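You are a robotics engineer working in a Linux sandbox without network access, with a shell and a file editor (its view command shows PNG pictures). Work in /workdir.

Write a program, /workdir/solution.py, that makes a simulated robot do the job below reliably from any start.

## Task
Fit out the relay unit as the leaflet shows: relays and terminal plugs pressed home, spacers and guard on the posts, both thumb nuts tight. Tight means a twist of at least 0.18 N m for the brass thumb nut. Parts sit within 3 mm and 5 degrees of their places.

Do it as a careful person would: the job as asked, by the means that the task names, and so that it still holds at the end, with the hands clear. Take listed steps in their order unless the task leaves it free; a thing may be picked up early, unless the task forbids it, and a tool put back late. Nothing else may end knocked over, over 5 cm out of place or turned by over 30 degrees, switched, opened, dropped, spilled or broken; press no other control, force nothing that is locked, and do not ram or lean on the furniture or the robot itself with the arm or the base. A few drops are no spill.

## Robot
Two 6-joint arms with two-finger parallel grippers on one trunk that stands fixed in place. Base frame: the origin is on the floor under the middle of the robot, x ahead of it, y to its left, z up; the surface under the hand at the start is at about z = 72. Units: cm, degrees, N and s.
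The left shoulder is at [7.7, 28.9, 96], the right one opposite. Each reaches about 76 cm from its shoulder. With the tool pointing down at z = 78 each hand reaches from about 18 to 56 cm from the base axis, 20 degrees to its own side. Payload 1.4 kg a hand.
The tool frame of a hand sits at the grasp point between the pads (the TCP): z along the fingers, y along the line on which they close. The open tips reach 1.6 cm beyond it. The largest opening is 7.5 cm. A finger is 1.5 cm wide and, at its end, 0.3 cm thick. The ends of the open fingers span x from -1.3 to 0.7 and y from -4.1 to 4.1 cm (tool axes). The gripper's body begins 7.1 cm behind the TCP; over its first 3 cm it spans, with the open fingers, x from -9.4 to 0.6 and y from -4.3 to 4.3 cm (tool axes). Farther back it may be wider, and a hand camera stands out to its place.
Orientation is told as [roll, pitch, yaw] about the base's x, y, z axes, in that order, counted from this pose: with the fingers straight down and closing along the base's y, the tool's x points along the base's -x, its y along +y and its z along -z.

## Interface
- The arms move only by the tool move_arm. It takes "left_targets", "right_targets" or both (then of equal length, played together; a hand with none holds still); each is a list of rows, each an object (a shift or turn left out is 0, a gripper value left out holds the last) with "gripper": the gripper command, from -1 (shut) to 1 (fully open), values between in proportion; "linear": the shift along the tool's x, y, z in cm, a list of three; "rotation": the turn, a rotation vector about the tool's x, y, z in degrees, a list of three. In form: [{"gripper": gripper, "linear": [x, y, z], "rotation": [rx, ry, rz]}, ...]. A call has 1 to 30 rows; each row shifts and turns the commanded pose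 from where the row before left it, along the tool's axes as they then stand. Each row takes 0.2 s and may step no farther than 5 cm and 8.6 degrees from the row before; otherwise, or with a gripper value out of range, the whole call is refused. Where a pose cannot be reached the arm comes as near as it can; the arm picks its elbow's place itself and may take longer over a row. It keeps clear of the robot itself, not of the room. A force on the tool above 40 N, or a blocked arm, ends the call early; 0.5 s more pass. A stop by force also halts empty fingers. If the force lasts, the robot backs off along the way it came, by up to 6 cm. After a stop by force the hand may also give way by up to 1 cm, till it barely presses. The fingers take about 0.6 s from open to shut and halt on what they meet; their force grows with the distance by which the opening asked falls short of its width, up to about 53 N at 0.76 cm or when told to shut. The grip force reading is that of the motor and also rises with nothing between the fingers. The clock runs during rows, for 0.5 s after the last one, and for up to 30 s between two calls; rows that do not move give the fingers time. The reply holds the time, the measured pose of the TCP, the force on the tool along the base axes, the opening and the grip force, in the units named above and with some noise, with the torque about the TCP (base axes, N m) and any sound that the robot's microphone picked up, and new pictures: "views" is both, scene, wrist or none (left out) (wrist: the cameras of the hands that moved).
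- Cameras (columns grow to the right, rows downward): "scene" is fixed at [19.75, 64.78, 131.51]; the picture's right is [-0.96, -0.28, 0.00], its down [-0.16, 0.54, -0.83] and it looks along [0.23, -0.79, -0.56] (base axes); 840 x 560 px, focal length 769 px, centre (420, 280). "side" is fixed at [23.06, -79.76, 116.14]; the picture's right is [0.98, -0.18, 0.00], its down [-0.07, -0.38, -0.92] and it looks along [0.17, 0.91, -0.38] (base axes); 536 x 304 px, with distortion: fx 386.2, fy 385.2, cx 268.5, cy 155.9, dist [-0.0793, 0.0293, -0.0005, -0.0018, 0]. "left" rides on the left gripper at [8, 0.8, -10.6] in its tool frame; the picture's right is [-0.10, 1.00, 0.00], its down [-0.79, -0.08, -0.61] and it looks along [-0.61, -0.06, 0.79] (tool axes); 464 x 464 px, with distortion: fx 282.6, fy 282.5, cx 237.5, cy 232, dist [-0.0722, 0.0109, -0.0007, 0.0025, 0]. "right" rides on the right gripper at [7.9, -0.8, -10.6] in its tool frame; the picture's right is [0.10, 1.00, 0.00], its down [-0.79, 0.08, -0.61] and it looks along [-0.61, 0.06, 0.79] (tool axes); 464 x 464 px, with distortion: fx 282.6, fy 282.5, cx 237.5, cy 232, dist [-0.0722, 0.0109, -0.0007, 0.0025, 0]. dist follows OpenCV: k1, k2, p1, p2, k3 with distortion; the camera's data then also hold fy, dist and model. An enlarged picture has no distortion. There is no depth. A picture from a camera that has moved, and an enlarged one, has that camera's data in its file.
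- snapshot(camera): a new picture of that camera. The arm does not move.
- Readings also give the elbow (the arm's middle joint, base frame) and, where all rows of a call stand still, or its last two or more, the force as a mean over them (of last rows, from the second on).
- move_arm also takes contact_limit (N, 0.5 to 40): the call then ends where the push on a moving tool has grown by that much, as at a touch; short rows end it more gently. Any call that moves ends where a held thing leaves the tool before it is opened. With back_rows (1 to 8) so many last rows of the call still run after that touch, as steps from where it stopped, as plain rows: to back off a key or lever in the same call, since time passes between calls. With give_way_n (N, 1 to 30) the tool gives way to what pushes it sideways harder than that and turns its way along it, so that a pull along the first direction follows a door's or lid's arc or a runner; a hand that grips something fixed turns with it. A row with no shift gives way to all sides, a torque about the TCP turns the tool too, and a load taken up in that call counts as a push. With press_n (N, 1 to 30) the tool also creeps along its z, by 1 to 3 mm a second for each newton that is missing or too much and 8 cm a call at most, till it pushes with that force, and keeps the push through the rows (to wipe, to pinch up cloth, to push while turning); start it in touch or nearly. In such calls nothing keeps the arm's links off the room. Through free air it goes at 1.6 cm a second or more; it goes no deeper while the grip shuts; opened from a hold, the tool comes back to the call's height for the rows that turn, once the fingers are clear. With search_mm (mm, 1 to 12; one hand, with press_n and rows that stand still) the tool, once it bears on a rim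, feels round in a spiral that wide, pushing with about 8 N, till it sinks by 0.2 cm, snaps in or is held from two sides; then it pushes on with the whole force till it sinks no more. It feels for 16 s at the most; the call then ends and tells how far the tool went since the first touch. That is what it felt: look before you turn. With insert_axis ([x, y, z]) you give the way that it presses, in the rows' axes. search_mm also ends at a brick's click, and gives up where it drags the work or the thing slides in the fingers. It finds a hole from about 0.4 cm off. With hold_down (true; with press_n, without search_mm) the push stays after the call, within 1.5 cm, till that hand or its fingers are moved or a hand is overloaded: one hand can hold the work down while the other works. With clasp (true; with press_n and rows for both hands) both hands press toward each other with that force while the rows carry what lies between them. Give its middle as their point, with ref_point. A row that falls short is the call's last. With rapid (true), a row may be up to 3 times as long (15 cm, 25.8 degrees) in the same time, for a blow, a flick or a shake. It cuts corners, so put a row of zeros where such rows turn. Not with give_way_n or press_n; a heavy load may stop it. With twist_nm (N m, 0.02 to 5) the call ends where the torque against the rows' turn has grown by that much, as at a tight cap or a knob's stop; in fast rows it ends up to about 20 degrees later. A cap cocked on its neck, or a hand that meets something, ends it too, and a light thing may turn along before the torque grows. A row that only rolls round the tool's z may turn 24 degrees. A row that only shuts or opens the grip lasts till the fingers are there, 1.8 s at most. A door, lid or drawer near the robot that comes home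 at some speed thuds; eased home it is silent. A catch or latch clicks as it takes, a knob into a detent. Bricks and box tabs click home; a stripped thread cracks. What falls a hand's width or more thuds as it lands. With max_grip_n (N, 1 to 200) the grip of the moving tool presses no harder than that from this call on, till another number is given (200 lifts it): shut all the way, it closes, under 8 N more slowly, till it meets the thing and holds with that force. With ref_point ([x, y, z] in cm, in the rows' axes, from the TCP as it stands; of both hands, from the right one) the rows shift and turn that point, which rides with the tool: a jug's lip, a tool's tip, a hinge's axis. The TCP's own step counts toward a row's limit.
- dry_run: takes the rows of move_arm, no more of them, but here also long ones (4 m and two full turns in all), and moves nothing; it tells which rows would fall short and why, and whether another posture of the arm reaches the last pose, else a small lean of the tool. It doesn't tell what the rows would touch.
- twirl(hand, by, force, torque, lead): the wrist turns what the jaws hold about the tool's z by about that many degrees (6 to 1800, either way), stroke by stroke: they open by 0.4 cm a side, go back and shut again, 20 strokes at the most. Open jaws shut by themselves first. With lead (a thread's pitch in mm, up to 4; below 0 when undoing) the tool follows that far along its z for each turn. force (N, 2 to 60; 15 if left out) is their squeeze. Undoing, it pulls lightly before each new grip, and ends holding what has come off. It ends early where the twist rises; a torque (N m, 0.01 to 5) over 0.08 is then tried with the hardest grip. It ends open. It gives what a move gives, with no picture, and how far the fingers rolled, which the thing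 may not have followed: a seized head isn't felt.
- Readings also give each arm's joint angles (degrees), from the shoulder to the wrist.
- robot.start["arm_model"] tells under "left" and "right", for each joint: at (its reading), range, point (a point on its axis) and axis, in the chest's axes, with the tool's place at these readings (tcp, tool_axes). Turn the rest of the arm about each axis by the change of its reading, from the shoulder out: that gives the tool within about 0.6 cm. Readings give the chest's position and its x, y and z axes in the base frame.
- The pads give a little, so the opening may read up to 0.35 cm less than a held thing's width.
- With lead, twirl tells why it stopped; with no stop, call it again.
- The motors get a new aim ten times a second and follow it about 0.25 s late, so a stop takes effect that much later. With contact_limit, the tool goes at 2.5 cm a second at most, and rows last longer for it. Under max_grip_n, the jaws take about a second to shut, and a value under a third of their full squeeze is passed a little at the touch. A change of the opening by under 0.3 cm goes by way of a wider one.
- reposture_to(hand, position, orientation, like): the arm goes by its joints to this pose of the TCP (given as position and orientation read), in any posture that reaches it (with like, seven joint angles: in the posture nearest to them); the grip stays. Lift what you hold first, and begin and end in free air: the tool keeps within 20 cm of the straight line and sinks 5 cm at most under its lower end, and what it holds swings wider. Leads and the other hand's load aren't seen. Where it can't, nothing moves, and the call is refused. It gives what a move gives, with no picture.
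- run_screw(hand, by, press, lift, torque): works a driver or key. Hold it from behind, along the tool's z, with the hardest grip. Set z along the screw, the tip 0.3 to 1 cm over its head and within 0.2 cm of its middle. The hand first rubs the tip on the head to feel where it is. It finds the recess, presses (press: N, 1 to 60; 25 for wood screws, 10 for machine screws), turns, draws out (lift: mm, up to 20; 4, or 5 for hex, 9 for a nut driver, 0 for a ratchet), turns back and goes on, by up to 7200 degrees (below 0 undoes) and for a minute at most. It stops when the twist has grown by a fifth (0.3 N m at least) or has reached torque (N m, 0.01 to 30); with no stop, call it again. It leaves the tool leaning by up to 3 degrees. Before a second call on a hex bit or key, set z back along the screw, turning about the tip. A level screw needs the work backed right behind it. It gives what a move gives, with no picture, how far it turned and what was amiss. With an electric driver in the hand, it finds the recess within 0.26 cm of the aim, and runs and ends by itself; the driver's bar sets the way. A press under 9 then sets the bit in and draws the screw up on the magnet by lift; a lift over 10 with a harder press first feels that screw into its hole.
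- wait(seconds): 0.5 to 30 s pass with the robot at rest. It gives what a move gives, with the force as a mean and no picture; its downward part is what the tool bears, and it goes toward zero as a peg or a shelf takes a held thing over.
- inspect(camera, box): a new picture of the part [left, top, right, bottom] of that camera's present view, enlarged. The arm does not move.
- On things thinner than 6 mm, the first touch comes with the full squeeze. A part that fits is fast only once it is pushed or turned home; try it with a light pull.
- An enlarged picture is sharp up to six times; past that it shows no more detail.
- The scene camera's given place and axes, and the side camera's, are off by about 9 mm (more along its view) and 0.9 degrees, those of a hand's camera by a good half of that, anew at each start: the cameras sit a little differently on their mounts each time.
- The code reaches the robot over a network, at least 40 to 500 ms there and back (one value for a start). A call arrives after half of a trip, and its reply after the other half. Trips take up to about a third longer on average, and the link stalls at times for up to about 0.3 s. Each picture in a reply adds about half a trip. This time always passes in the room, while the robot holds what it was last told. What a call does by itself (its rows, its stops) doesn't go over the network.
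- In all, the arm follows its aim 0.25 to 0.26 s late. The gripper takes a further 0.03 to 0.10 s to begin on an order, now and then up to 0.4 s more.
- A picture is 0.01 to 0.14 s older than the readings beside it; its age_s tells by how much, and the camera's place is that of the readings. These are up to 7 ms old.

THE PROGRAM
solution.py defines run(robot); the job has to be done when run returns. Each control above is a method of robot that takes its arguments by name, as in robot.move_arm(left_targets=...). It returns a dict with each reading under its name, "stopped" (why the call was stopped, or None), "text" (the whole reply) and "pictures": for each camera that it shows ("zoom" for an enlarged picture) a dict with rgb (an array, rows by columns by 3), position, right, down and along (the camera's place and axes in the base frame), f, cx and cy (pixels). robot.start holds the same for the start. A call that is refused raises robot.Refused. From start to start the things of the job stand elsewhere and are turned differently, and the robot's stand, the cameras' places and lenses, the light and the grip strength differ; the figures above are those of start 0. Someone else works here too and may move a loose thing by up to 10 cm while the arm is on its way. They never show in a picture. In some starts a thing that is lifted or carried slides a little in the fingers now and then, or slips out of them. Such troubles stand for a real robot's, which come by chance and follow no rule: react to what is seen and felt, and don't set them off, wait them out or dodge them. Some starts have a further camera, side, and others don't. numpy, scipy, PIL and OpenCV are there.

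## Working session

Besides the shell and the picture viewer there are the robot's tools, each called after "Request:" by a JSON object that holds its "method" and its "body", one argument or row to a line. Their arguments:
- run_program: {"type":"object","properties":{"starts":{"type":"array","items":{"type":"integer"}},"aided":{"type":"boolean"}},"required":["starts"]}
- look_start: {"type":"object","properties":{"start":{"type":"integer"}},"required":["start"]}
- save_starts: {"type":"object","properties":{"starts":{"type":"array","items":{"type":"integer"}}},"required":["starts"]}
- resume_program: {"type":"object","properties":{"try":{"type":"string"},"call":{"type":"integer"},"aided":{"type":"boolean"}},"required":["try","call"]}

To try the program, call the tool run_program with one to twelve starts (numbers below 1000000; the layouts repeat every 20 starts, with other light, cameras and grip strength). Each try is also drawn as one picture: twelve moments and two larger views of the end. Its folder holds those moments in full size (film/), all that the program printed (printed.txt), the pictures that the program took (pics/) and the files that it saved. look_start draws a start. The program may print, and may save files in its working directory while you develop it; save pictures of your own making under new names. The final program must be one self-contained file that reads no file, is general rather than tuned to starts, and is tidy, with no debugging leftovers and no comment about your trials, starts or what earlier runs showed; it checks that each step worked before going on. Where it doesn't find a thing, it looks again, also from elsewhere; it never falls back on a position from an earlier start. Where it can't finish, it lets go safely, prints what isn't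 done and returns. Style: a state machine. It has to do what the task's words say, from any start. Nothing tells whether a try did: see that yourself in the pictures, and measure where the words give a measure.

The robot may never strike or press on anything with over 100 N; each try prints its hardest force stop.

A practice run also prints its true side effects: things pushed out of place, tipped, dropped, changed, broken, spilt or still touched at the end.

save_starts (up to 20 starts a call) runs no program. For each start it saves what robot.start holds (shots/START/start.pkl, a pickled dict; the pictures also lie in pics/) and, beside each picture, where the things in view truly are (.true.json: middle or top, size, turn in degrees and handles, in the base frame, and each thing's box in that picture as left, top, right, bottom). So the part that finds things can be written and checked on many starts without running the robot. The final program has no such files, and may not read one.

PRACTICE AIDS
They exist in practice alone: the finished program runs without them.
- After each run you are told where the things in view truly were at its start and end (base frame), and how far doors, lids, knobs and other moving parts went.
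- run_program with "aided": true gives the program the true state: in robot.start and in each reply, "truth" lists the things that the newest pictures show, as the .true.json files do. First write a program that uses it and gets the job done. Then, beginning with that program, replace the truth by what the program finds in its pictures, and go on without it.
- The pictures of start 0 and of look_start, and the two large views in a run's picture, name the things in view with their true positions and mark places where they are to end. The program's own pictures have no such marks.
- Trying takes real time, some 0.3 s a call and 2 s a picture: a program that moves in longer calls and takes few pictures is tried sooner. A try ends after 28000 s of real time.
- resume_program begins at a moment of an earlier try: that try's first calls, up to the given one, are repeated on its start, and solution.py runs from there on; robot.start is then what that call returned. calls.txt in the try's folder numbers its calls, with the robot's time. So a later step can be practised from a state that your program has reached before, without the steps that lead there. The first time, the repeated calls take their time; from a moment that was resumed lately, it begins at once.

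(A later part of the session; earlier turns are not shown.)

```bash
cd /workdir; ls runs | tail -15; ls runs/032_start313; cat runs/032_start313/printed.txt; wc -l src/*.py; cmp solution.py /tmp/final_032.py && echo same
```

```text
031_start276
031_start277
031_start279
032_start300
032_start302
032_start303
032_start305
032_start306
032_start307
032_start309
032_start312
032_start313
032_start314
032_start315
032_start319
calls.txt
film.png
printed.txt
solution.py
Not done: a seat without its spacer, a seat without its guard, a seat without its nut, a seat without its nut
    94 src/a_geometry.py
   267 src/b_models.py
   294 src/c_vision.py
   162 src/d_kin.py
   144 src/e_arm.py
    91 src/f_space.py
    98 src/g0_kinds.py
   198 src/g1_bench.py
   207 src/g2_finder.py
   108 src/h_plan.py
   444 src/i_hands.py
   230 src/j_job.py
  2337 total
same
```

View /workdir/runs/032_start313/film.png

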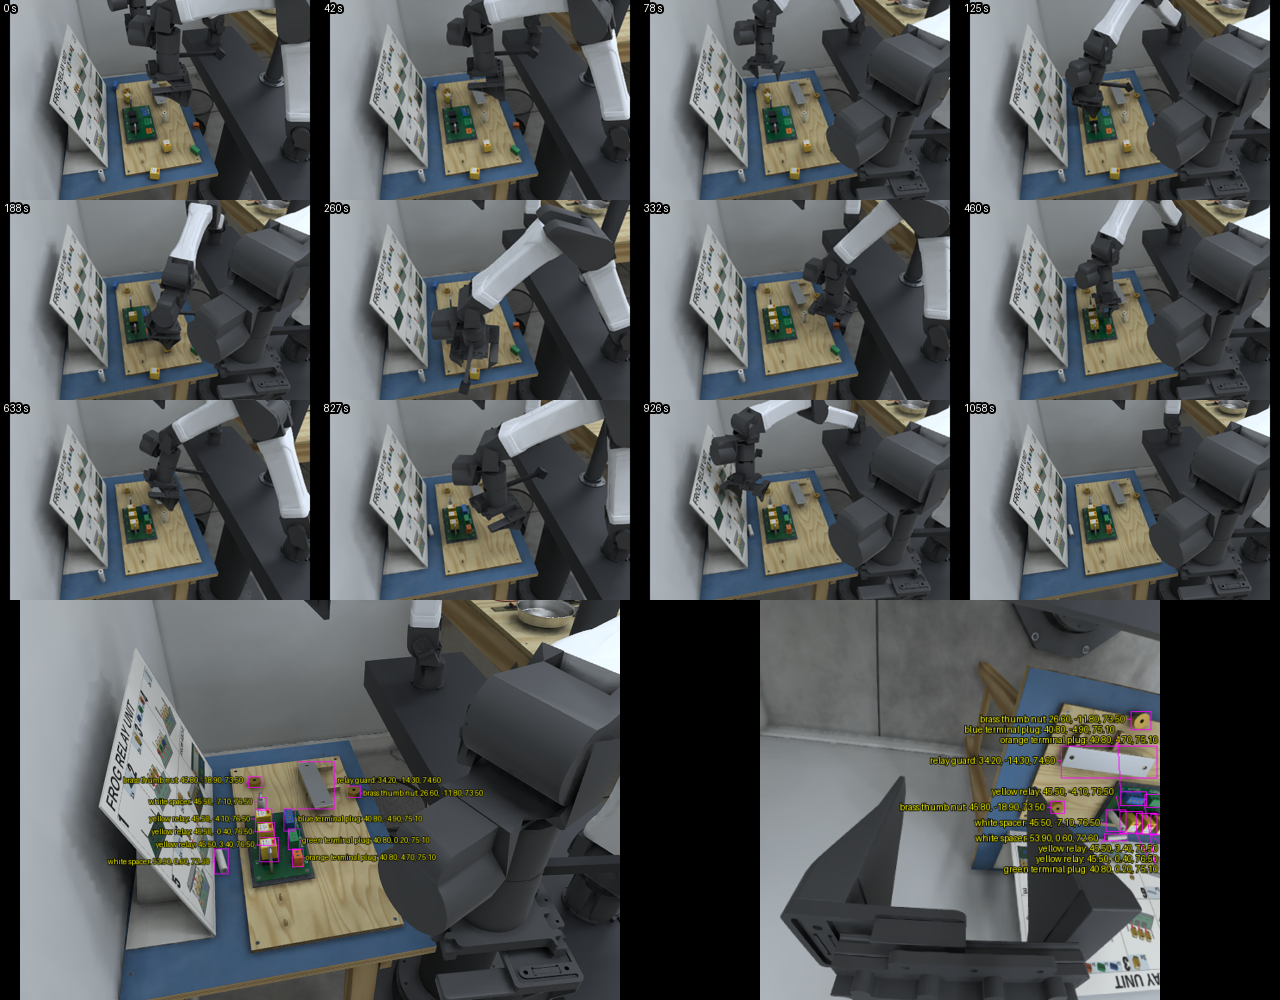

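```bash
cd /workdir; awk '{print substr($0,1,150)}' runs/032_start313/calls.txt | sed -n '290,490p'
```

```text
290 593.0 s inspect
291 595.3 s move_arm
292 597.0 s move_arm
293 597.5 s inspect
294 598.1 s inspect
295 600.2 s move_arm
296 604.0 s move_arm
297 604.4 s inspect
298 605.0 s inspect
299 607.5 s move_arm
300 609.2 s move_arm
301 609.7 s inspect
302 610.3 s inspect
303 612.7 s move_arm
304 614.5 s move_arm
305 617.1 s move_arm
306 618.6 s move_arm
307 620.7 s move_arm
308 622.5 s move_arm
309 622.9 s inspect
310 623.6 s inspect
311 628.7 s move_arm
312 629.1 s inspect
313 633.3 s move_arm
314 633.7 s inspect
315 645.2 s move_arm
316 651.5 s move_arm
317 651.9 s inspect
318 655.8 s move_arm
319 658.0 s move_arm
320 660.0 s move_arm
321 661.7 s move_arm
322 663.4 s move_arm
323 664.5 s move_arm
324 666.6 s move_arm
325 667.0 s inspect
326 670.1 s move_arm
327 670.6 s inspect
328 671.2 s inspect
329 674.5 s move_arm
330 675.0 s inspect
331 675.7 s inspect
332 678.0 s move_arm
333 679.8 s move_arm
334 680.3 s inspect
335 680.9 s inspect
336 683.2 s move_arm
337 686.8 s move_arm
338 687.2 s inspect
339 687.8 s inspect
340 691.7 s move_arm
341 692.2 s inspect
342 692.9 s inspect
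343 698.3 s move_arm
344 698.7 s inspect
345 699.4 s inspect
346 701.1 s move_arm
347 702.4 s move_arm
348 704.6 s move_arm
349 706.8 s move_arm
350 707.2 s inspect
351 707.9 s inspect
352 714.4 s move_arm
353 718.9 s move_arm
354 719.3 s inspect
355 724.1 s move_arm
356 724.6 s inspect
357 732.7 s move_arm
358 733.2 s inspect
359 736.9 s move_arm
360 739.3 s move_arm
361 741.2 s move_arm
362 743.0 s move_arm
363 744.6 s move_arm
364 745.7 s move_arm
365 748.1 s move_arm
366 748.5 s inspect
367 754.0 s move_arm
368 754.4 s inspect
369 755.1 s inspect
370 758.3 s move_arm
371 758.7 s inspect
372 759.4 s inspect
373 761.8 s move_arm
374 763.4 s move_arm
375 763.8 s inspect
376 764.5 s inspect
377 766.6 s move_arm
378 770.0 s move_arm
379 770.4 s inspect
380 771.0 s inspect
381 774.8 s move_arm
382 775.2 s inspect
383 775.9 s inspect
384 783.6 s move_arm
385 787.6 s move_arm
386 788.0 s inspect
387 788.6 s inspect
388 793.8 s move_arm
389 794.2 s inspect
390 794.9 s inspect
391 798.2 s move_arm
392 799.9 s move_arm
393 801.3 s move_arm
394 803.5 s move_arm
395 805.1 s move_arm
396 805.6 s inspect
397 806.2 s inspect
398 812.5 s move_arm
399 813.0 s inspect
400 818.8 s move_arm
401 819.2 s inspect
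402 823.3 s move_arm
403 823.8 s inspect
404 827.0 s move_arm
405 827.4 s inspect
406 830.4 s move_arm
407 830.8 s inspect
408 834.1 s move_arm
409 834.6 s inspect
410 838.0 s move_arm
411 838.4 s inspect
412 844.6 s move_arm
413 849.7 s move_arm
414 850.1 s inspect
415 853.1 s move_arm
416 853.6 s inspect
417 856.1 s move_arm
418 856.6 s inspect
419 859.4 s move_arm
420 859.8 s inspect
421 863.6 s move_arm
422 864.0 s inspect
423 873.7 s move_arm
424 874.1 s inspect
425 878.8 s move_arm
426 879.2 s inspect
427 888.4 s move_arm
428 888.8 s inspect
429 892.4 s move_arm
430 892.8 s inspect
431 899.8 s move_arm
432 900.2 s inspect
433 903.7 s move_arm
434 904.1 s inspect
435 912.3 s move_arm
436 912.7 s inspect
437 916.9 s move_arm
438 917.4 s inspect
439 926.2 s move_arm
440 926.6 s inspect
441 930.2 s move_arm
442 930.6 s inspect
443 937.1 s move_arm
444 937.5 s inspect
445 941.0 s move_arm
446 941.5 s inspect
447 949.9 s move_arm
448 950.4 s inspect
449 955.0 s move_arm
450 955.4 s inspect
451 963.5 s move_arm
452 964.0 s inspect
453 967.6 s move_arm
454 968.1 s inspect
455 975.0 s move_arm
456 975.5 s inspect
457 979.5 s move_arm
458 979.9 s inspect
459 988.3 s move_arm
460 988.8 s inspect
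461 993.5 s move_arm
462 993.9 s inspect
463 1001.9 s move_arm
464 1002.3 s inspect
465 1006.0 s move_arm
466 1006.4 s inspect
467 1013.4 s move_arm
468 1013.8 s inspect
469 1017.8 s move_arm
470 1018.2 s inspect
471 1026.1 s move_arm
472 1026.6 s inspect
473 1030.7 s move_arm
474 1031.3 s inspect
475 1039.6 s move_arm
476 1040.1 s inspect
477 1043.7 s move_arm
478 1044.1 s inspect
479 1045.8 s move_arm
480 1047.0 s move_arm
481 1049.6 s move_arm
482 1056.6 s move_arm
483 1058.0 s move_arm
```

```bash
cd /workdir; cat src/j_job.py src/h_plan.py src/g0_kinds.py
```

```text
# ------------------------------------------------------------------- the job

State = enum.Enum('State', 'PREPARE SURVEY CHOOSE EXAMINE PICK MAKE_ROOM ROUTE PUT_DOWN INSERT PRESS CHECK SCREW '
                           'RECOVER FINISH DONE')


class Job:
    """The state machine. Each state is the method of its name, and returns the next state."""

    SURVEYS = 6
    SETBACKS = 12
    PICKS = 14

    def __init__(self, robot):
        self.bench = Bench(robot)
        self.finder = Finder(self.bench)
        self.part = self.planner = self.hold = self.target = self.seat = self.setback = None
        self.leads, self.in_the_way = [], False
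        self.progress()

    def progress(self):
        """Each finished step gives the next one fresh patience."""
        self.surveys = self.setbacks = self.picks = 0

    def run(self):
        state = State.PREPARE
        while state is not State.DONE:
            say('##', state.name, self.part and self.part.kind.name, 'clock %.0f' % max(arm.reply['clock'] for arm in self.bench.arms)) or mark(self, state)
            try:
                state = getattr(self, state.name.lower())()
            except (Setback, self.bench.robot.Refused, np.linalg.LinAlgError) as setback:
                say('SETBACK', repr(setback))
                self.setback, self.setbacks = setback, self.setbacks + 1
                if state is State.FINISH:
                    break
                state = State.RECOVER if self.setbacks < self.SETBACKS else State.FINISH
        self.report()

    def free_seats(self, kind):
        taken = [part.seat[:3, 3] for part in self.bench.parts if part.seat is not None and part.kind is kind]
        return [seat for seat in kind.seats if all(norm(seat[:3, 3] - place) > 1 for place in taken)]

    def next_kind(self):
        return next((kind for kind in self.bench.kinds if self.free_seats(kind)), None)

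    def loose(self):
        return [part for part in self.bench.parts if part.seat is None]

    def untightened(self):
        return [part for part in self.bench.parts if part.kind.name == 'nut' and part.seat is not None and not part.fast]

    def fitted(self):
        self.bench.mount(self.part, self.seat)
        self.progress()
        return State.CHOOSE

    def set_down(self):
        """Puts away a part that the hand still holds free of the unit. Tells whether there was one."""
        hold = self.hold
        if not (hold and hold.holding) or hold.engaged:
            return False
        hold.lift()
        hold.put_down(self.planner.parking(hold.arm, hold.grasp, hold.width))
        return True

    # -- states

    def prepare(self):
        bench, views = self.bench, []
        bench.park(bench.arms[1])
        for arm in bench.arms:
            views += bench.calibrate(arm)
        if not bench.find_leaflet(views):
            raise Setback('the leaflet is not seen')
        bench.ready = True
        self.finder.list_parts(views)
        return State.CHOOSE

    def survey(self):
        if self.surveys == self.SURVEYS:
            return State.FINISH
        views = self.finder.survey(self.surveys)
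        self.surveys += 1
        self.bench.find_unit(views)
        self.leads = self.finder.leads(self.next_kind(), views) if self.next_kind() else []
        self.finder.list_parts(views)
        return State.CHOOSE

    def choose(self):
        self.in_the_way, self.hold = False, None
        if self.untightened():
            self.part = self.untightened()[0]
            return State.SCREW
        kind = self.next_kind()
        if kind is None:
            return State.FINISH
        parts = [part for part in self.loose() if part.kind is kind]
        if not parts and self.leads:
            parts = [self.leads.pop(0)]
            self.bench.parts += parts
        if not parts:
            return State.SURVEY
        hand = (self.bench.active or self.bench.arms[0]).tool[:3, 3]
        self.part = min(parts, key=lambda part: norm(part.centre - hand) + 40 * part.troubles)
        return State.EXAMINE

    def examine(self):
        bench, part, kind = self.bench, self.part, self.part.kind
        if not self.finder.examine(part):
            bench.parts.remove(part)
            return State.CHOOSE if self.leads else State.SURVEY
        self.leads, self.seat = [], None
        for seat in self.free_seats(kind):
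            offsets = inverse(bench.place @ seat) @ part.T @ kind.symmetries
            offset = offsets[norm(rotation_vector(offsets)).argmin()]
            if norm(offset[:2, 3]) < 0.45 and abs(offset[2, 3]) < kind.entry + 0.2 and norm(rotation_vector(offset)) < 12:
                self.seat, part.T = seat, bench.place @ seat @ offset
                if Handling(bench, bench.active, part).seated(seat, offset[2, 3], True):
                    return self.fitted()
        part.fast = False
        return State.PICK

    def pick(self):
        bench, part = self.bench, self.part
        self.picks += 1
        if self.picks > self.PICKS:
            return State.FINISH
        self.planner = Planner(bench, part, [bench.place @ seat for seat in self.free_seats(part.kind)], self.in_the_way)
        choice = self.planner.first_grasp()
        if choice is None:
            return State.MAKE_ROOM
        say('  plan', choice[0].side, 'width %.1f' % choice[2], 'tool', rotation_vector(part.T @ choice[1] @ pose(POINTING_DOWN)), 'at', part.centre)
        self.hold = Hold(bench, choice[0], part, *choice[1:])
        self.hold.take(self.planner.gap)
        return State.ROUTE if self.seat is None else State.PRESS

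    def make_room(self):
        """No grasp is clear: looks at the nearest neighbour, and if that does not help, moves it."""
        part = self.part
        part.troubles += 1
        near = [other for other in self.loose() if other is not part
                and norm(other.centre - part.centre) < 4 + other.kind.shape.radius + part.kind.shape.radius]
        if not near or self.in_the_way:
            return State.CHOOSE
        rough = [other for other in near if other.rough]
        for other in rough:
            if not self.finder.examine(other):
                self.bench.parts.remove(other)
        if not rough:
            self.part = min(near, key=lambda other: norm(other.centre - part.centre) + 3 * other.troubles)
            self.in_the_way, self.seat = True, None
        return State.PICK

    def route(self):
        hold = self.hold
        hold.lift()
        hold.look_in_hand()
        self.target, symmetry = self.planner.destination(hold.arm, hold.grasp, hold.width)
        if symmetry is not None:
            hold.grasp, hold.expected = symmetry @ hold.grasp, symmetry @ hold.expected
        say('  route', symmetry is not None, untwist(self.target), 'tool', rotation_vector(self.target @ hold.grasp @ pose(POINTING_DOWN)))
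        return State.PUT_DOWN if symmetry is None else State.INSERT

    def put_down(self):
        self.hold.put_down(self.target)
        self.hold = None
        return State.CHOOSE if self.in_the_way else State.EXAMINE

    def insert(self):
        self.seat = inverse(self.bench.place) @ self.target
        self.hold.insert(self.seat)
        return State.CHECK

    def press(self):
        """The part stood on its seat without being all the way down."""
        hold = self.hold
        hold.engaged = True
        height = hold.measure(self.seat)[1]
        if not self.part.kind.snaps:
            hold.slide_down(self.seat)
        elif not hold.press_home(self.seat, height):
            return State.ROUTE
        return State.CHECK

    def check(self):
        self.hold.release()
        return self.fitted() if self.hold.seated(self.seat, self.part.kind.stop) else State.EXAMINE

    def screw(self):
        Screwing(self.bench, self.part).screw()
        self.part.fast = True
        self.progress()
        return State.CHOOSE

    def recover(self):
        """Gets the hand clear, sets down what it holds, and looks again."""
        bench, hold = self.bench, self.hold
        if not bench.ready:
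            return State.PREPARE
        if self.part:
            self.part.troubles += 1
        dropped = hold and hold.shut and not hold.holding
        if not self.set_down():
            bench.back_off()
        if dropped:
            bench.parts.remove(self.part)
        self.hold = None
        lost = dropped or getattr(self.setback, 'survey', False) or self.setbacks % 3 == 0
        return State.SURVEY if lost else State.CHOOSE

    def finish(self):
        try:
            self.set_down()
        except Setback:
            self.hold.release()
        self.bench.back_off()
        for arm in self.bench.arms:
            self.bench.park(arm)
        return State.DONE

    def report(self):
        missing = ['a seat without its ' + kind.name for kind in self.bench.kinds for _ in self.free_seats(kind)]
        missing += ['a nut that is not tight' for _ in self.untightened()]
        print('Not done: ' + ', '.join(missing) if missing else 'The relay unit is fitted out.')


def run(robot):
    Job(robot).run()


# ------------------------------------------------------------------ planning

class Planner:
    """Chooses the arm and the grasp for a part, and the put-downs that turn it till it can be fitted."""

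    GAP, NARROW_GAP = 0.9, 0.55
    LIFT = 3.0
    PUT_DOWN = 4.0

    def __init__(self, bench, part, seats, aside=False):
        self.bench, self.part, self.kind, self.aside = bench, part, part.kind, aside
        self.space = bench.space(part)
        self.seats = np.concatenate([seat @ self.kind.symmetries for seat in seats])
        self.stations = self.values = None
        self.gap = self.GAP

    def cost(self, arm, poses, grasps, widths, least=0.1, gap=GAP, seating=False):
        """How awkward it is to hold the part at each pose with each grasp, the fingers open by a gap and that clear."""
        lift = self.kind.entry + 1.5 if seating else self.LIFT
        down = -np.einsum('pj,gj->pg', poses[:, 2, :3], grasps[:, :3, 2])
        level = abs(np.einsum('pj,gj->pg', poses[:, 2, :3], grasps[:, :3, 1]))
        p, g = np.nonzero((down > 0.45) & (level < 0.7))
        tools = poses[p] @ grasps[g]
        room = np.minimum(arm.reach(tools), arm.reach(shift(z=lift) @ tools))
        room[arm.calibration.in_base(tools[:, :3, 3])[:, 1] * arm.sign < -17] = 0
        p, g, tools, room = (a[room > 2.5] for a in (p, g, tools, room))
        clear = np.zeros(len(p))
        for width in np.unique(widths[g].round(1)):
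            same = np.flatnonzero(widths[g].round(1) == width)
            for batch in np.array_split(same, len(same) // 500 + 1):
                clear[batch] = np.minimum(*(self.space.clearance(arm, tools[batch], width + wider) for wider in (0, gap)))
        lean = np.arcsin(tools[:, 2, 0]) / RAD
        sight = apply(tools, np.linspace(PINCH, arm.calibration.mount[:3, 3], 14)[4:])
        blind = np.maximum(1 - self.space.distance(sight).min(-1), 0)
        cramped = 0.05 / (np.maximum(clear, 0.1) ** 2 + 0.01) + 25 * np.maximum(0.1 - clear, 0)
        costs = np.full(down.shape, np.inf)
        costs[p, g] = np.where(clear < least, np.inf, 8 / room + cramped + 3 * level[p, g] ** 2
                               + (((lean + 18) / 20) ** 2 + (np.maximum(abs(lean) - 32, 0) / 7) ** 2 + 2 * blind
                                  if seating else ((lean + 10) / 40) ** 2 + blind))
        return costs

    def spots(self):
        """The clearest places on the board within each arm's easy reach."""
        x0, x1, y0, y1 = BOARD
        grid = np.array([(x, y, BOARD_Z) for x in np.arange(x0 + 3, x1 - 3, 1.0) for y in np.arange(y0 + 3, y1 - 3, 1.0)])
        free = np.minimum(self.space.floor_room(grid), 8)
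        reaches = [abs(norm(arm.outward(grid)) - 40) for arm in self.bench.arms]
        merits = [free - 0.15 * reach for reach in reaches + [np.maximum(*reaches)]]
        return np.unique([grid[np.where(free > 2.5, merit, merit - 20).argmax()] for merit in merits], axis=0)

    def explore(self):
        """Finds, for every way to put the part down, the cost of fitting it from there."""
        kind, arms = self.kind, self.bench.arms
        self.stations = np.concatenate([pose(p=spot) @ kind.lying(30) for spot in self.spots()])
        self.holding = np.hstack([self.cost(arm, self.stations, kind.grasps, kind.widths) for arm in arms])
        self.values = np.full(len(self.stations), np.inf)
        for _ in range(3):
            self.values = (self.holding + self.onward()).min(1) + self.PUT_DOWN

    def onward(self):
        """For each arm's grasps, the cost of the rest of the way."""
        if self.values is None:
            return self.direct + np.tile(self.kind.grasp_costs, 2)
        return np.minimum(self.direct, (self.holding + self.values[:, None]).min(0)) + np.tile(self.kind.grasp_costs, 2)

    def first_grasp(self):
        """The arm, the grasp and its width to pick the part up with; None where there is no way."""
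        kind, arms = self.kind, self.bench.arms
        self.direct = np.hstack([self.cost(arm, self.seats, kind.grasps, kind.widths, seating=True).min(0) for arm in arms])
        for least, self.gap in ((0.1, self.GAP), (0.0, self.NARROW_GAP), (-0.25, self.NARROW_GAP))[:1 + self.part.troubles]:
            here = np.hstack([self.cost(arm, self.part.T[None], kind.grasps, kind.widths, least, self.gap)[0] for arm in arms])
            if np.isfinite(here.min()):
                break
        for tool in self.part.blocked:
            distance, angle = gap(tool, self.part.T @ kind.grasps)
            here += np.tile(8 * (distance < 2.5) * np.maximum(1 - angle / 45, 0), 2)
        if self.aside or (here + self.onward()).min() >= here.min() + self.direct.min() + self.PUT_DOWN + 2:
            self.explore()
        total = here + (self.holding.min(0) + np.tile(kind.grasp_costs, 2) if self.aside else self.onward())
        total += np.random.default_rng(self.part.troubles).random(len(total)) * min(self.part.troubles, 3)
        side, g = divmod(total.argmin(), len(kind.grasps))
        say('  total %.1f' % total.min())
        return (arms[side], kind.grasps[g], kind.widths[g]) if np.isfinite(total.min()) else None

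    def parking_costs(self, arm, grasp, width):
        if self.values is None:
            self.explore()
        return self.cost(arm, self.stations, grasp[None], np.array([width]), 0.0)[:, 0] + np.minimum(self.values, 100)

    def parking(self, arm, grasp, width):
        """The best way to put the part down in this grasp; failing any, it goes down as it is held."""
        costs = self.parking_costs(arm, grasp, width)
        if np.isfinite(costs.min()):
            return self.stations[costs.argmin()]
        held = pose(arm.tool[:3, :3] @ grasp[:3, :3].T)
        poses = pose(p=self.spots() - apply(held, self.kind.hull)[:, 2].min() * EZ) @ held
        return poses[arm.reach(poses @ grasp).argmax()]

    def destination(self, arm, grasp, width):
        """Where to take the part in this grasp. For a seat, also the symmetry by which the part will lie turned on it."""
        costs = self.cost(arm, self.seats, grasp[None], np.array([width]), -0.02, seating=True)[:, 0]
        if self.aside or np.isinf(costs.min()) or (costs.min() > self.direct.min() + 2 * self.PUT_DOWN
                                                   and costs.min() > self.parking_costs(arm, grasp, width).min()):
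            return self.parking(arm, grasp, width), None
        seat, symmetry = divmod(costs.argmin(), len(self.kind.symmetries))
        return self.seats[seat * len(self.kind.symmetries)], self.kind.symmetries[symmetry]


# ------------------------------------------------------------ kinds of parts

PINCH = np.array([-0.2, 0.0, 0.9])


class Kind:
    """A kind of part: its looks, its seats on the unit, the ways to hold it and the ways it can lie.

    A part is let down onto its seat; it first meets the unit when it is still `entry` above it,
    and without being turned it comes to rest `stop` above it.
    """

    def __init__(self, name, shape, colour, seats, entry, axes, heights, rests, symmetries=(np.eye(3),)):
        self.name, self.shape, self.colour, self.entry = name, shape, colour, entry
        self.seats = [shift(*seat) for seat in seats]
        self.snaps, self.round = entry < 1, len(symmetries) > 2
        self.snug = self.snaps or name == 'spacer'
        self.stop = THREAD if name == 'nut' else 0.0
        self.symmetries = self.turned(np.array(symmetries))
        self.axes = np.concatenate(np.array(axes) @ self.symmetries[:, :3, :3])
        self.hull = shape.corners[ConvexHull(shape.corners).vertices]
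        self.rests = pose(np.array(rests))
        self.rests[:, :2, 3] = -(self.rests[:, :2, :3] @ shape.centre)
        self.rests[:, 2, 3] = -apply(self.rests, self.hull)[..., 2].min(1)
        self.grasps, self.widths, self.grasp_costs = self.list_grasps(axes, heights)

    def turned(self, R):
        """Turns of the part about its centre, in its own frame."""
        return pose(R, self.shape.centre - R @ self.shape.centre)

    def lying(self, step):
        """The ways to lie on level ground at the origin, at yaws that many degrees apart."""
        return np.concatenate([turn(EZ, yaw) @ self.rests for yaw in range(0, 360, step)])

    def gap(self, A, B):
        """Distance and angle between two poses of the part, but for what symmetry makes the same."""
        centre = self.shape.centre
        if self.round:
            angle = angle_between(A[:3, 2], (B @ self.symmetries)[:, :3, 2]).min()
        else:
            angle = gap(A, B @ self.symmetries)[1].min()
        return norm(apply(A, centre) - apply(B, centre)), angle

    def list_grasps(self, axes, heights):
        """Tool poses in the part's frame that close along one of the axes, from all directions round it."""
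        grasps, widths, costs = [], [], []
        for axis in axes:
            along = rotation(np.outer(np.arange(0, 360, 10), axis)) @ (EX if abs(axis[2]) > 0.5 else EZ)
            R = np.stack([np.cross(axis, along), axis + 0 * along, along], -1)
            for rank, height in enumerate(heights[:1] if abs(axis[2]) > 0.5 else heights):
                centre = self.shape.centre if abs(axis[2]) > 0.5 else EZ * height
                for back in (0, 0.3, 0.6):
                    grasps.append(pose(R, centre - R @ (PINCH + EZ * back)))
                    widths += [np.ptp(self.hull @ axis)] * len(R)
                    costs += [0.15 * rank ** 2 + 2 * back ** 2] * len(R)
        return np.concatenate(grasps), np.array(widths), np.array(costs)


class Part:
    """One part: where it was last seen, and its seat in the unit's frame once it is fitted."""

    def __init__(self, kind, T):
        self.kind, self.T, self.seat = kind, T, None
        self.rough, self.fast, self.troubles, self.blocked = True, False, 0, []

    @property
    def centre(self):
        return apply(self.T, self.kind.shape.centre)

    @property
    def corners(self):
        return apply(self.T, self.kind.hull)

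    def outline(self, margin):
        return self.corners + margin * unit(self.corners - self.centre)


def list_kinds():
    """The kinds in the order in which the leaflet fits them."""
    over = rotation(EX * 180)
    faces = [np.eye(3), rotation(EY * 90), over, rotation(EY * -90), rotation(EX * 90), rotation(EX * -90)]
    flat, radial = [EX, -EX, EY, -EY], list(rotation(np.outer(np.arange(0, 360, 30), EZ)) @ EY)
    any_yaw = rotation(np.outer(np.arange(0, 360, 15), EZ))

    def on_posts(z):
        return [(POST_X, y, z) for y in POST_YS], POST_Z - z

    sockets = [(SOCKET_X, y, SOCKET_Z) for y in SOCKET_YS]
    kinds = [Kind('relay', relay_shape(), 'yellow', sockets, 0.7, flat, (2.5, 2.0, 1.3, 0.6), faces)]
    kinds += [Kind(colour + ' plug', plug_shape(colour), colour, [(HEADER_X, y, 0)], HEADER_Z, flat + [EZ, -EZ],
                   (1.2, 0.7), faces) for colour, (y, _) in HEADERS.items()]
    return kinds + [
        Kind('spacer', spacer_shape(), 'pale', *on_posts(0), radial, (3.9, 1.0), faces[:2], np.r_[any_yaw, any_yaw @ over]),
        Kind('guard', guard_shape(), 'metal', [(POST_X, 0, SPACER_HEIGHT)], POST_Z - SPACER_HEIGHT, flat[:2], (-0.1,),
             faces[:1], any_yaw[::12]),
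        Kind('nut', nut_shape(), 'brass', *on_posts(SPACER_HEIGHT + GUARD_THICKNESS), radial, (0.95,), faces[:3], any_yaw)]
```

```bash
cd /workdir; cat src/i_hands.py
```

```text
# ------------------------------------------------------------ handling parts

class Handling:
    """One arm at work on one part. The drift is what the calibration is seen to be off by at the unit."""

    def __init__(self, bench, arm, part):
        self.bench, self.arm, self.part, self.kind = bench, arm, part, part.kind
        self.space = bench.space(part)
        self.drift = np.eye(4)

    def above(self, tool, opening, least, load=None):
        """A pose over a tool pose at which the hand and its load are well clear of everything."""
        heights = np.arange(0, least + 8, 0.5)
        poses = pose(p=np.outer(heights, EZ)) @ tool
        merit = np.minimum(self.space.clearance(self.arm, poses, opening), 1.2) + np.minimum(self.arm.reach(poses) - 2, 0)
        merit += np.minimum(heights - least, 0)
        if load is not None:
            merit += np.minimum(self.space.distance(apply(poses, load)).min(-1), 2.0)
        return poses[merit.argmax()]

    def see_unit(self, T):
        """Measures the drift, with the part at about T. Returns an enlarged picture of the part, placed by the unit."""
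        arm, bench, shape = self.arm, self.bench, self.kind.shape
        centre = apply(inverse(self.drift) @ T, shape.centre)
        views = [arm.look(), arm.look(centre - 0.6 * EZ, shape.radius + 1.2)]
        cover = views[1].cover.copy()
        for view in views:
            view.T = self.drift @ view.T
            bench.obstruct(view, self.part, unit_too=False).obstruct(shape, T)
            view.T = inverse(self.drift) @ view.T
        doubt = inverse_twists(bench.place) @ arm.calibration.doubt(arm.q)
        twists = np.linalg.cholesky(2 * doubt @ doubt.T + np.diag([0.15, 0.15, 0.05, 0.05, 0.05, 0.3]) ** 2)
        fit = refit(bench.unit, views, bench.place, twists, 0)
        if fit.support < 0.65:
            slid = refit(bench.unit, views, bench.place, np.diag([0.7, 0.7, 0.2, 0.4, 0.4, 4]), 8, 100)
            fit = slid if slid.support > fit.support + 0.05 else fit
        if fit.support > 0.6 and (np.array(gap(fit.T, bench.place)) > (0.9, 1.5)).any():
            bench.move_unit(fit.T)
            self.space = bench.space(self.part)
        say('  unit', apply(bench.place @ inverse(fit.T), centre) - centre, rotation_vector(fit.T), 'sup %.2f match %.2f seen %d' % (fit.support, fit.match, fit.seen), 'pic', views[0].n)
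        if fit.support < 0.45:
            raise Setback('the unit is not seen where it stood', survey=True)
        self.drift = bench.place @ inverse(fit.T)
        views[1].T, views[1].cover = self.drift @ views[1].T, cover
        return bench.obstruct(views[1], self.part)

    def see_seated(self, seat, rise=0.0):
        """How high the part, let go, is seen over its seat; None where it is not seen there."""
        T = self.bench.place @ seat @ shift(z=rise)
        view = self.see_unit(T)
        seat = self.bench.place @ seat
        fit = refit(self.kind.shape, [view], seat @ shift(z=rise), np.diag([0.06, 0.06, 0.3, 0.7, 0.7, 1]), 0)
        say('  seated', untwist(inverse(seat) @ fit.T), 'sup %.2f match %.2f' % (fit.support, fit.match), 'pic', view.n)
        return self.height_of(inverse(seat) @ fit.T) if fit.plausible(0.5, 0.3) else None

    def seated(self, seat, rise, known=False):
        """Whether the part, let go at about that height, is all the way down; where it is not seen, a known height counts."""
        height = self.see_seated(seat, rise)
        if height is None and not known:
            return False
        self.part.fast = self.kind.snaps and (rise if height is None else height) < 0.25
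        return (rise if height is None else height) < self.kind.stop + 0.25

    def height_of(self, offset):
        """How high a part with this offset from its seat stands; of a tilted one, the higher end counts."""
        return max(offset[2, 3], (apply(offset, self.kind.hull) - self.kind.hull)[:, 2].max() - 0.1)

    def way_up(self, tool):
        """The steepest direction in which the open fingers pass along a part between them."""
        return unit(EZ - tool[:3, 1] * tool[2, 1])

    def withdraw(self):
        arm = self.arm
        arm.move(pose(p=1.5 * self.way_up(arm.tool)) @ arm.tool, 0.5)
        arm.move(self.above(arm.tool, arm.width, 1.0))


class Hold(Handling):
    """A part in the fingers, from the grasp to the release. The grasp is the tool's pose in the part's frame."""

    SQUEEZE = 30
    PECKS = 10

    def __init__(self, bench, arm, part, grasp, width):
        super().__init__(bench, arm, part)
        self.grasp = self.expected = grasp
        self.width, self.shut, self.engaged = width, False, False

    @property
    def pose(self):
        """Where the held part is."""
        return self.drift @ self.arm.tool @ inverse(self.grasp)

    @property
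    def load(self):
        return apply(inverse(self.grasp), np.r_[self.kind.hull, self.kind.shape.spot[:150]])

    @property
    def holding(self):
        return self.shut and self.arm.width > 0.6

    def tool_for(self, T):
        return inverse(self.drift) @ T @ self.grasp

    def go(self, T, pace, **options):
        """Takes the part straight to a pose."""
        if not self.arm.move(self.tool_for(T), pace, **options):
            raise Setback('the hand was stopped with the ' + self.kind.name)
        if self.shut and not self.holding:
            raise Setback('the %s slipped out' % self.kind.name)

    def lower(self, T, heights, up=EZ):
        """Comes down over T by stages, each of which makes up for the last one's miss."""
        for height in heights:
            goal = pose(p=height * up) @ T
            self.go(goal, 0.25 if gap(goal, self.pose)[0] < 1.6 else 0.7)

    # -- taking and leaving

    def take(self, spare):
        """Has a last look at the part from over it, and closes the fingers on it from that much wider."""
        arm, part, bench, shape = self.arm, self.part, self.bench, self.kind.shape
        bench.use(arm)
        bench.travel(arm, self.above(part.T @ self.grasp, arm.OPEN, Planner.LIFT), arm.OPEN)
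        view = bench.obstruct(arm.look(part.centre, shape.radius + 1), part)
        fit = refit(shape, [view], part.T, spread(part.T, part.centre, np.eye(3), (0.25, 0.25, 0.15), (1.5, 1.5, 4)))
        say('  pick fit', untwist(inverse(part.T) @ fit.T), 'sup %.2f match %.2f' % (fit.support, fit.match), 'pic', view.n)
        if fit.plausible(0.4, 0.3):
            part.T = fit.T
        elif self.space.distance(np.linspace(part.centre, view.T[:3, 3], 30)[4:]).min() > 0.8:
            raise Setback('the %s is not seen where it was' % self.kind.name)
        goal = self.tool_for(part.T)
        up = self.way_up(goal)
        arm.grip(self.width + spare)
        self.lower(part.T, (((part.corners - apply(goal, 1.6 * EZ)) @ up).max() + 0.5, 0.35, 0), up)
        say('  at grasp', untwist(inverse(goal) @ arm.tool))
        if gap(goal, arm.tool)[0] > 0.4:
            part.blocked.append(goal)
            raise Setback('the fingers did not get round the ' + self.kind.name)
        arm.grip(0, max_grip_n=self.SQUEEZE)
        say('  closed', arm.width, self.width)
        if not -0.45 < arm.width - self.width < 0.25:
            raise Setback('the fingers did not close on the ' + self.kind.name)
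        self.shut = True
        self.grasp = self.expected = self.squared(inverse(arm.tool) @ part.T)

    def lift(self):
        self.arm.relax()
        self.go(self.drift @ self.above(self.arm.tool, self.width, 2.0, self.load) @ inverse(self.grasp), 0.7)

    def look_in_hand(self):
        arm, shape = self.arm, self.kind.shape
        centre = apply(arm.tool @ inverse(self.grasp), shape.centre)
        view = self.bench.obstruct(arm.look(centre, shape.radius + 1), self.part)
        if self.space.distance(np.linspace(centre, view.T[:3, 3], 30)[4:]).min() > 0:
            self.see_part(view)

    def squared(self, inside):
        """The grasp once the pads have centred and squared a part that lay at this pose in the tool frame."""
        centre = apply(inside, self.kind.shape.centre)
        axes = self.kind.axes @ inside[:3, :3].T
        square = pose(swing(axes[axes[:, 1].argmax()], EY), centre * (1, 0, 1)) @ pose(p=-centre)
        return inverse(square @ inside)

    def see_part(self, view):
        """Measures the grasp, and notes where the part has slid in the fingers."""
        shape, tool = self.kind.shape, view.T @ inverse(self.arm.calibration.mount)
        T = tool @ inverse(self.expected)
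        near, far = (spread(T, apply(tool, PINCH), tool[:3, :3], shifts, turns)
                     for shifts, turns in (((0.1, 0.06, 0.1), (0.7, 1.5, 0.7)), ((0.45, 0.06, 0.45), (0.7, 12, 0.7))))
        fit, slid = refit(shape, [view], T, near), refit(shape, [view], T, far, 9)
        kept = Fit(shape, [view], tool @ inverse(self.grasp), T, near, (3, 2.5))
        say('  in hand', untwist(inverse(tool) @ fit.T @ self.expected), 'sup %.2f match %.2f kept %.2f' % (fit.support, fit.match, kept.support), '| wide', untwist(inverse(tool) @ slid.T @ self.expected), 'sup %.2f match %.2f' % (slid.support, slid.match), 'pic', view.n)
        fit = kept if kept.support > fit.support else fit
        fit = slid if slid.support > fit.support + (0.08 if slid.match > fit.match - 0.1 else 0.3) else fit
        self.grasp = inverse(fit.T) @ tool
        if fit is slid or fit.support > 0.7:
            self.expected = self.squared(inverse(tool) @ fit.T)
        if not fit.plausible(0.33, 0.2):
            raise Setback('the %s is not seen as it should sit in the fingers' % self.kind.name)

    def carry(self, T):
        """Takes the part to a pose over T, just clear of the work."""
        goal = self.above(self.tool_for(T), self.width, 1.0, self.load)
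        self.bench.travel(self.arm, goal, load=self.load, space=self.space)

    def release(self):
        arm = self.arm
        self.part.T = self.pose
        arm.relax()
        arm.grip(arm.width + Planner.GAP)
        self.shut = False
        self.withdraw()

    def put_down(self, T):
        """Sets the part down at T, or lets go as near over it as the hand can get."""
        self.carry(T)
        heights = np.arange(-0.3, 6, 0.1)
        room = self.space.clearance(self.arm, self.tool_for(pose(p=np.outer(heights + 0.3, EZ)) @ T), self.width)
        lowest = heights[np.minimum(room, 0.03).argmax()]
        self.lower(T, (lowest + 1.0, lowest + 0.55))
        self.go(shift(z=lowest) @ T, 0.15, trust=0)
        self.release()
        self.part.T[2, 3] = T[2, 3]

    # -- fitting

    def measure(self, seat):
        """How far the held part is beside its seat, and how high over it."""
        self.see_part(self.see_unit(self.pose))
        offset = inverse(self.bench.place @ seat) @ self.pose
        say('  measured', untwist(offset))
        return offset[:2, 3], self.height_of(offset)

    def push(self, aim, height, pace):
        """Aims at a height over a pose on the unit; where the part is held back, the soft arm presses on it."""
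        self.go(self.bench.place @ aim @ shift(z=height), pace, trust=0)
        say('  push %.2f' % height, untwist(inverse(self.bench.place @ aim) @ self.pose), st(self.arm))

    def press(self, tool, *forces):
        """Pushes on the part, about a tool pose, with one force after the other."""
        if not self.arm.press(tool, inverse(self.grasp)[:3, 3], forces):
            raise Setback('the hand was stopped with the ' + self.kind.name)
        self.part.fast |= self.kind.snaps and ('snap' in self.arm.heard or 'click' in self.arm.heard)
        say('  push %.2f' % -forces[-1][2], untwist(inverse(shift(z=-1) @ self.drift @ tool @ inverse(self.grasp)) @ shift(z=-1) @ self.pose), st(self.arm))

    def hover(self, seat, aim):
        """Brings the part just over its seat."""
        entry = self.kind.entry
        self.lower(self.bench.place @ aim, (entry + 0.7, entry + 0.45))
        self.measure(seat)
        home = self.bench.place @ seat
        room = self.arm.reach(self.tool_for(home @ pose(p=[0 * EZ, entry * EZ])), 7).min()
        if room < 0.5 or self.space.clearance(self.arm, home @ self.grasp, self.width) < -0.12:
            raise Setback('the %s has slid too far in the fingers' % self.kind.name)
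        self.lower(self.bench.place @ aim, [entry + 0.25])

    def press_home(self, seat, touched):
        """Tells whether the part, touching at that height, gives way to a firm push, and if so presses it home."""
        home = shift(z=-min(touched, self.kind.entry)) @ self.arm.tool
        for forces in ((3, 5.5), range(8, 28, 3)):
            for force in forces:
                self.press(home, -force * EZ)
                if self.part.fast:
                    self.engaged = True
                    return True
            beside, height = self.measure(seat)
            self.engaged = height < max(self.kind.entry - 0.17, touched - 0.08) and norm(beside) < 0.3
            if not self.engaged:
                break
        return self.engaged

    def wiggle(self, aim, bearing):
        """Rubs the part to and fro, in a star of strokes, on what holds it up over a pose on the unit."""
        sideways = rotation(np.outer(bearing + 157.5 * np.arange(4), EZ)) @ EX
        self.press(self.tool_for(self.bench.place @ aim), *(2.5 * sideways), -0.3 * EZ)

    def slide_down(self, seat):
        """Lowers the part along its post as far as it goes, also past the shoulder in which the thread ends."""
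        self.engaged = True
        shoulder, stop = SHOULDER_Z - seat[2, 3], self.kind.stop
        if shoulder > stop:
            self.push(seat, shoulder - 0.8, 0.15)
            for bearing in range(0, 360, 72):
                if self.measure(seat)[1] < shoulder - 0.22:
                    break
                self.wiggle(seat @ shift(z=shoulder - 0.8), bearing)
            else:
                return
        self.push(seat, stop - 0.3, 0.3)
        rest = self.measure(seat)[1] - stop
        if rest > 0.25:
            self.press(shift(z=-min(rest, 0.8)) @ self.arm.tool, -2 * EZ, -4 * EZ)

    def insert(self, seat):
        """Touches down where pins and holes most likely meet till they do, and takes the part home."""
        entry = self.kind.entry
        self.carry(self.bench.place @ seat @ shift(z=entry + 0.5))
        self.measure(seat)
        self.lower(self.bench.place @ seat, [entry + 1.0])
        self.measure(seat)
        offsets = np.stack(np.meshgrid(*[np.linspace(-0.45, 0.45, 31)] * 2), -1)
        belief = (1 + (norm(offsets) / 0.24) ** 2) ** -3
        for _ in range(self.PECKS):
            best = offsets.reshape(-1, 2)[cv2.GaussianBlur(belief, (0, 0), 2.5).argmax()]
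            say(' peck', best)
            self.hover(seat, seat @ shift(*best))
            self.push(seat @ shift(*best), entry - 0.8, 0.1)
            beside, height = self.measure(seat)
            if self.kind.snaps:
                if norm(beside) < 0.3 and self.press_home(seat, height):
                    return
            elif height < entry - 0.35 and norm(beside) < 0.4:
                return self.slide_down(seat)
            belief *= 1 - 0.85 * np.exp(-0.5 * (norm(offsets - beside) / 0.09) ** 2)
            self.arm.relax()
            self.go(shift(z=1.0) @ self.pose, 0.5)
        raise Setback('the %s did not go onto its seat' % self.kind.name)


class Screwing(Handling):
    """Turns a nut down its post stroke by stroke, and tightens it."""

    OPENING = 3.6
    STROKE = 120
    TORQUE, LASTING_TORQUE = 0.36, 0.3
    PITCH = 0.1

    def __init__(self, bench, part):
        super().__init__(bench, None, part)
        self.height = part.kind.stop
        self.arm, self.grasp, self.first, self.last = self.plan()
        self.angle, self.trim = self.first, np.zeros((2, 3))

    def plan(self):
        """The arm, its grasp, and the first and last angle of a stroke."""
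        seat, angles, options = self.bench.place @ self.part.seat, np.arange(-360, 360, 10.0), []
        for arm in self.bench.arms:
            for lean in (0, 5, 10, 15, 20, 25, 30, 35, -10, -20):
                grasp = tool_pose(1.2 * EZ, 0, lean) @ pose(p=-PINCH)
                tools = seat @ turn(EZ, angles) @ grasp
                room = np.minimum(arm.reach(tools), arm.reach(shift(z=3) @ tools))
                room[self.space.clearance(arm, tools, self.OPENING) < 0.03] = 0
                room[self.space.clearance(arm, shift(z=3) @ tools, self.OPENING) < 1.0] = 0
                room[1:][abs(np.diff(arm.calibration.joints(tools), axis=0)).max(1) > 40] = 0
                for steps in range(4, self.STROKE // 10 + 1, 2):
                    least = np.lib.stride_tricks.sliding_window_view(room, steps + 1).min(1)
                    k = least.argmax()
                    if least[k] > 2:
                        cost = 40 / steps + 8 / least[k] + abs(lean) / 20
                        options.append((cost, arm, grasp, angles[k + steps], angles[k]))
                        say('   option', arm.side, lean, angles[k + steps], angles[k], 'room %.1f cost %.2f' % (least[k], cost)) if steps == 12 else None
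        if not options:
            raise Setback('no hand can turn the nut')
        return min(options, key=lambda option: option[0])[1:]

    def tools(self, angles, height):
        """Tool poses round the post, trimmed by what the hand has missed it by at the two ends of a stroke."""
        share = ((self.first - np.asarray(angles)) / (self.first - self.last))[..., None]
        trim = pose(p=self.trim[0] * (1 - share) + self.trim[1] * share)
        return trim @ self.bench.place @ self.part.seat @ shift(z=height) @ turn(EZ, angles) @ self.grasp

    def swing_to(self, angle, height, step=7.0, **options):
        angles = np.linspace(self.angle, angle, int(abs(angle - self.angle) / step) + 2)[1:]
        arrived = self.arm.follow(self.arm.calibration.joints(self.tools(angles, height)), trust=0, **options)
        self.angle = angle if arrived else angle + (self.nut_pose()[1] - angle + 180) % 360 - 180
        return arrived

    def nut_pose(self):
        """Where the fingers would have the nut, from its seat, and at which angle."""
        offset = inverse(self.bench.place @ self.part.seat) @ self.drift @ self.arm.tool @ inverse(self.grasp)
        return offset[:3, 3], np.arctan2(offset[1, 0], offset[0, 0]) / RAD

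    def check(self, end):
        """With the fingers open at one end of the stroke, measures the nut's height and the hand's miss."""
        height = self.see_seated(self.part.seat, self.height)
        if height is not None:
            self.height = 0.3 * self.height + 0.7 * height
        miss = (self.bench.place @ self.part.seat)[:3, :3] @ (self.nut_pose()[0] - self.height * EZ)
        self.trim[end] = np.clip(self.trim[end] - 0.55 * miss, -1, 1)
        say('  check', end, 'height %.2f' % self.height, 'miss', miss, 'trim', self.trim[end])
        return height is not None, norm(miss * (1, 1, 0.7))

    def come_in(self):
        """Brings the open fingers round the nut and tries a stroke without it."""
        arm, bench = self.arm, self.bench
        bench.use(arm)
        bench.travel(arm, self.above(self.tools(self.first, self.height), self.OPENING, 2.5), self.OPENING + 0.8)
        height = self.see_seated(self.part.seat, self.height)
        if height is None:
            height = self.see_seated(self.part.seat, 0.1)
        if height is None:
            self.part.seat = None
            raise Setback('the nut is not seen on its post')
        self.height, post = height, (bench.place @ self.part.seat)[:3, 3]
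        self.trim[:] = apply(inverse(self.drift), post) - post
        for rise in (1.5, 0.5, 0):
            arm.move(self.tools(self.first, self.height + rise), 0.4)
        self.swing_to(self.last, self.height)
        self.check(1)

    def go_back(self):
        self.swing_to(self.first, self.height)
        for tolerance in (0.22, 0.22, 0.26, 0.3, 0.35):
            seen, miss = self.check(0)
            if miss < tolerance:
                return seen
            self.swing_to(self.first, self.height)
        raise Setback('the fingers do not get round the nut')

    def grip(self, force):
        self.arm.grip(0, max_grip_n=force)
        say('  gripped', self.arm.width)
        if not 2.1 < self.arm.width < 2.8:
            raise Setback('the fingers did not close on the nut')

    def run_down(self):
        """One stroke with a light grip. Tells whether the nut ran freely."""
        self.grip(30)
        press = 0.3 if self.height > self.kind.stop - 0.12 else 0.05
        free = self.swing_to(self.last, self.height - press, 7 if self.height > 0.15 else 4, twist_nm=0.2)
        say('  stroke', free, 'angle %.0f' % self.angle, self.nut_pose(), st(self.arm))
        return free and self.arm.torque[2] < 0.25

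    def tighten(self):
        """One stroke in small steps with a hard grip. Tells whether the nut is tight."""
        self.grip(200)
        readings, tight = [0.0] * 8, False
        while self.angle > self.last and not tight:
            if not self.swing_to(max(self.angle - (6 if readings[-1] < 0.2 else 2.5), self.last), self.height, 1.5):
                raise Setback('the hand was stopped at the nut')
            readings.append(self.arm.torque[2])
            tight = np.mean(readings[-3:]) >= self.TORQUE or np.mean(readings[-8:]) >= self.LASTING_TORQUE
        say('  tighten', np.array(readings[8:]), 'angle %.0f' % self.angle, self.nut_pose(), st(self.arm))
        return tight

    def let_go(self):
        self.arm.relax()
        self.angle += (self.nut_pose()[1] - self.angle + 180) % 360 - 180
        self.arm.grip(self.OPENING)

    def screw(self):
        self.come_in()
        bound = unseen = 0
        for stroke in range(int(3 * self.kind.stop / self.PITCH * 360 / (self.first - self.last))):
            unseen = 0 if self.go_back() else unseen + 1
            if unseen > 3:
                raise Setback('the nut is not seen on its post')
            if bound < (4 if self.height > 0.25 else 1):
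                bound, tight = 0 if self.run_down() else bound + 1, False
            else:
                tight = self.tighten()
            self.let_go()
            if tight:
                self.withdraw()
                if (self.see_seated(self.part.seat, self.height) or 0) > 0.3:
                    raise Setback('the nut binds before it is down')
                return
            if self.angle < self.last + 10 and stroke % 3 == 0:
                self.swing_to(self.last, self.height)
                self.check(1)
        raise Setback('the nut did not run down')
```

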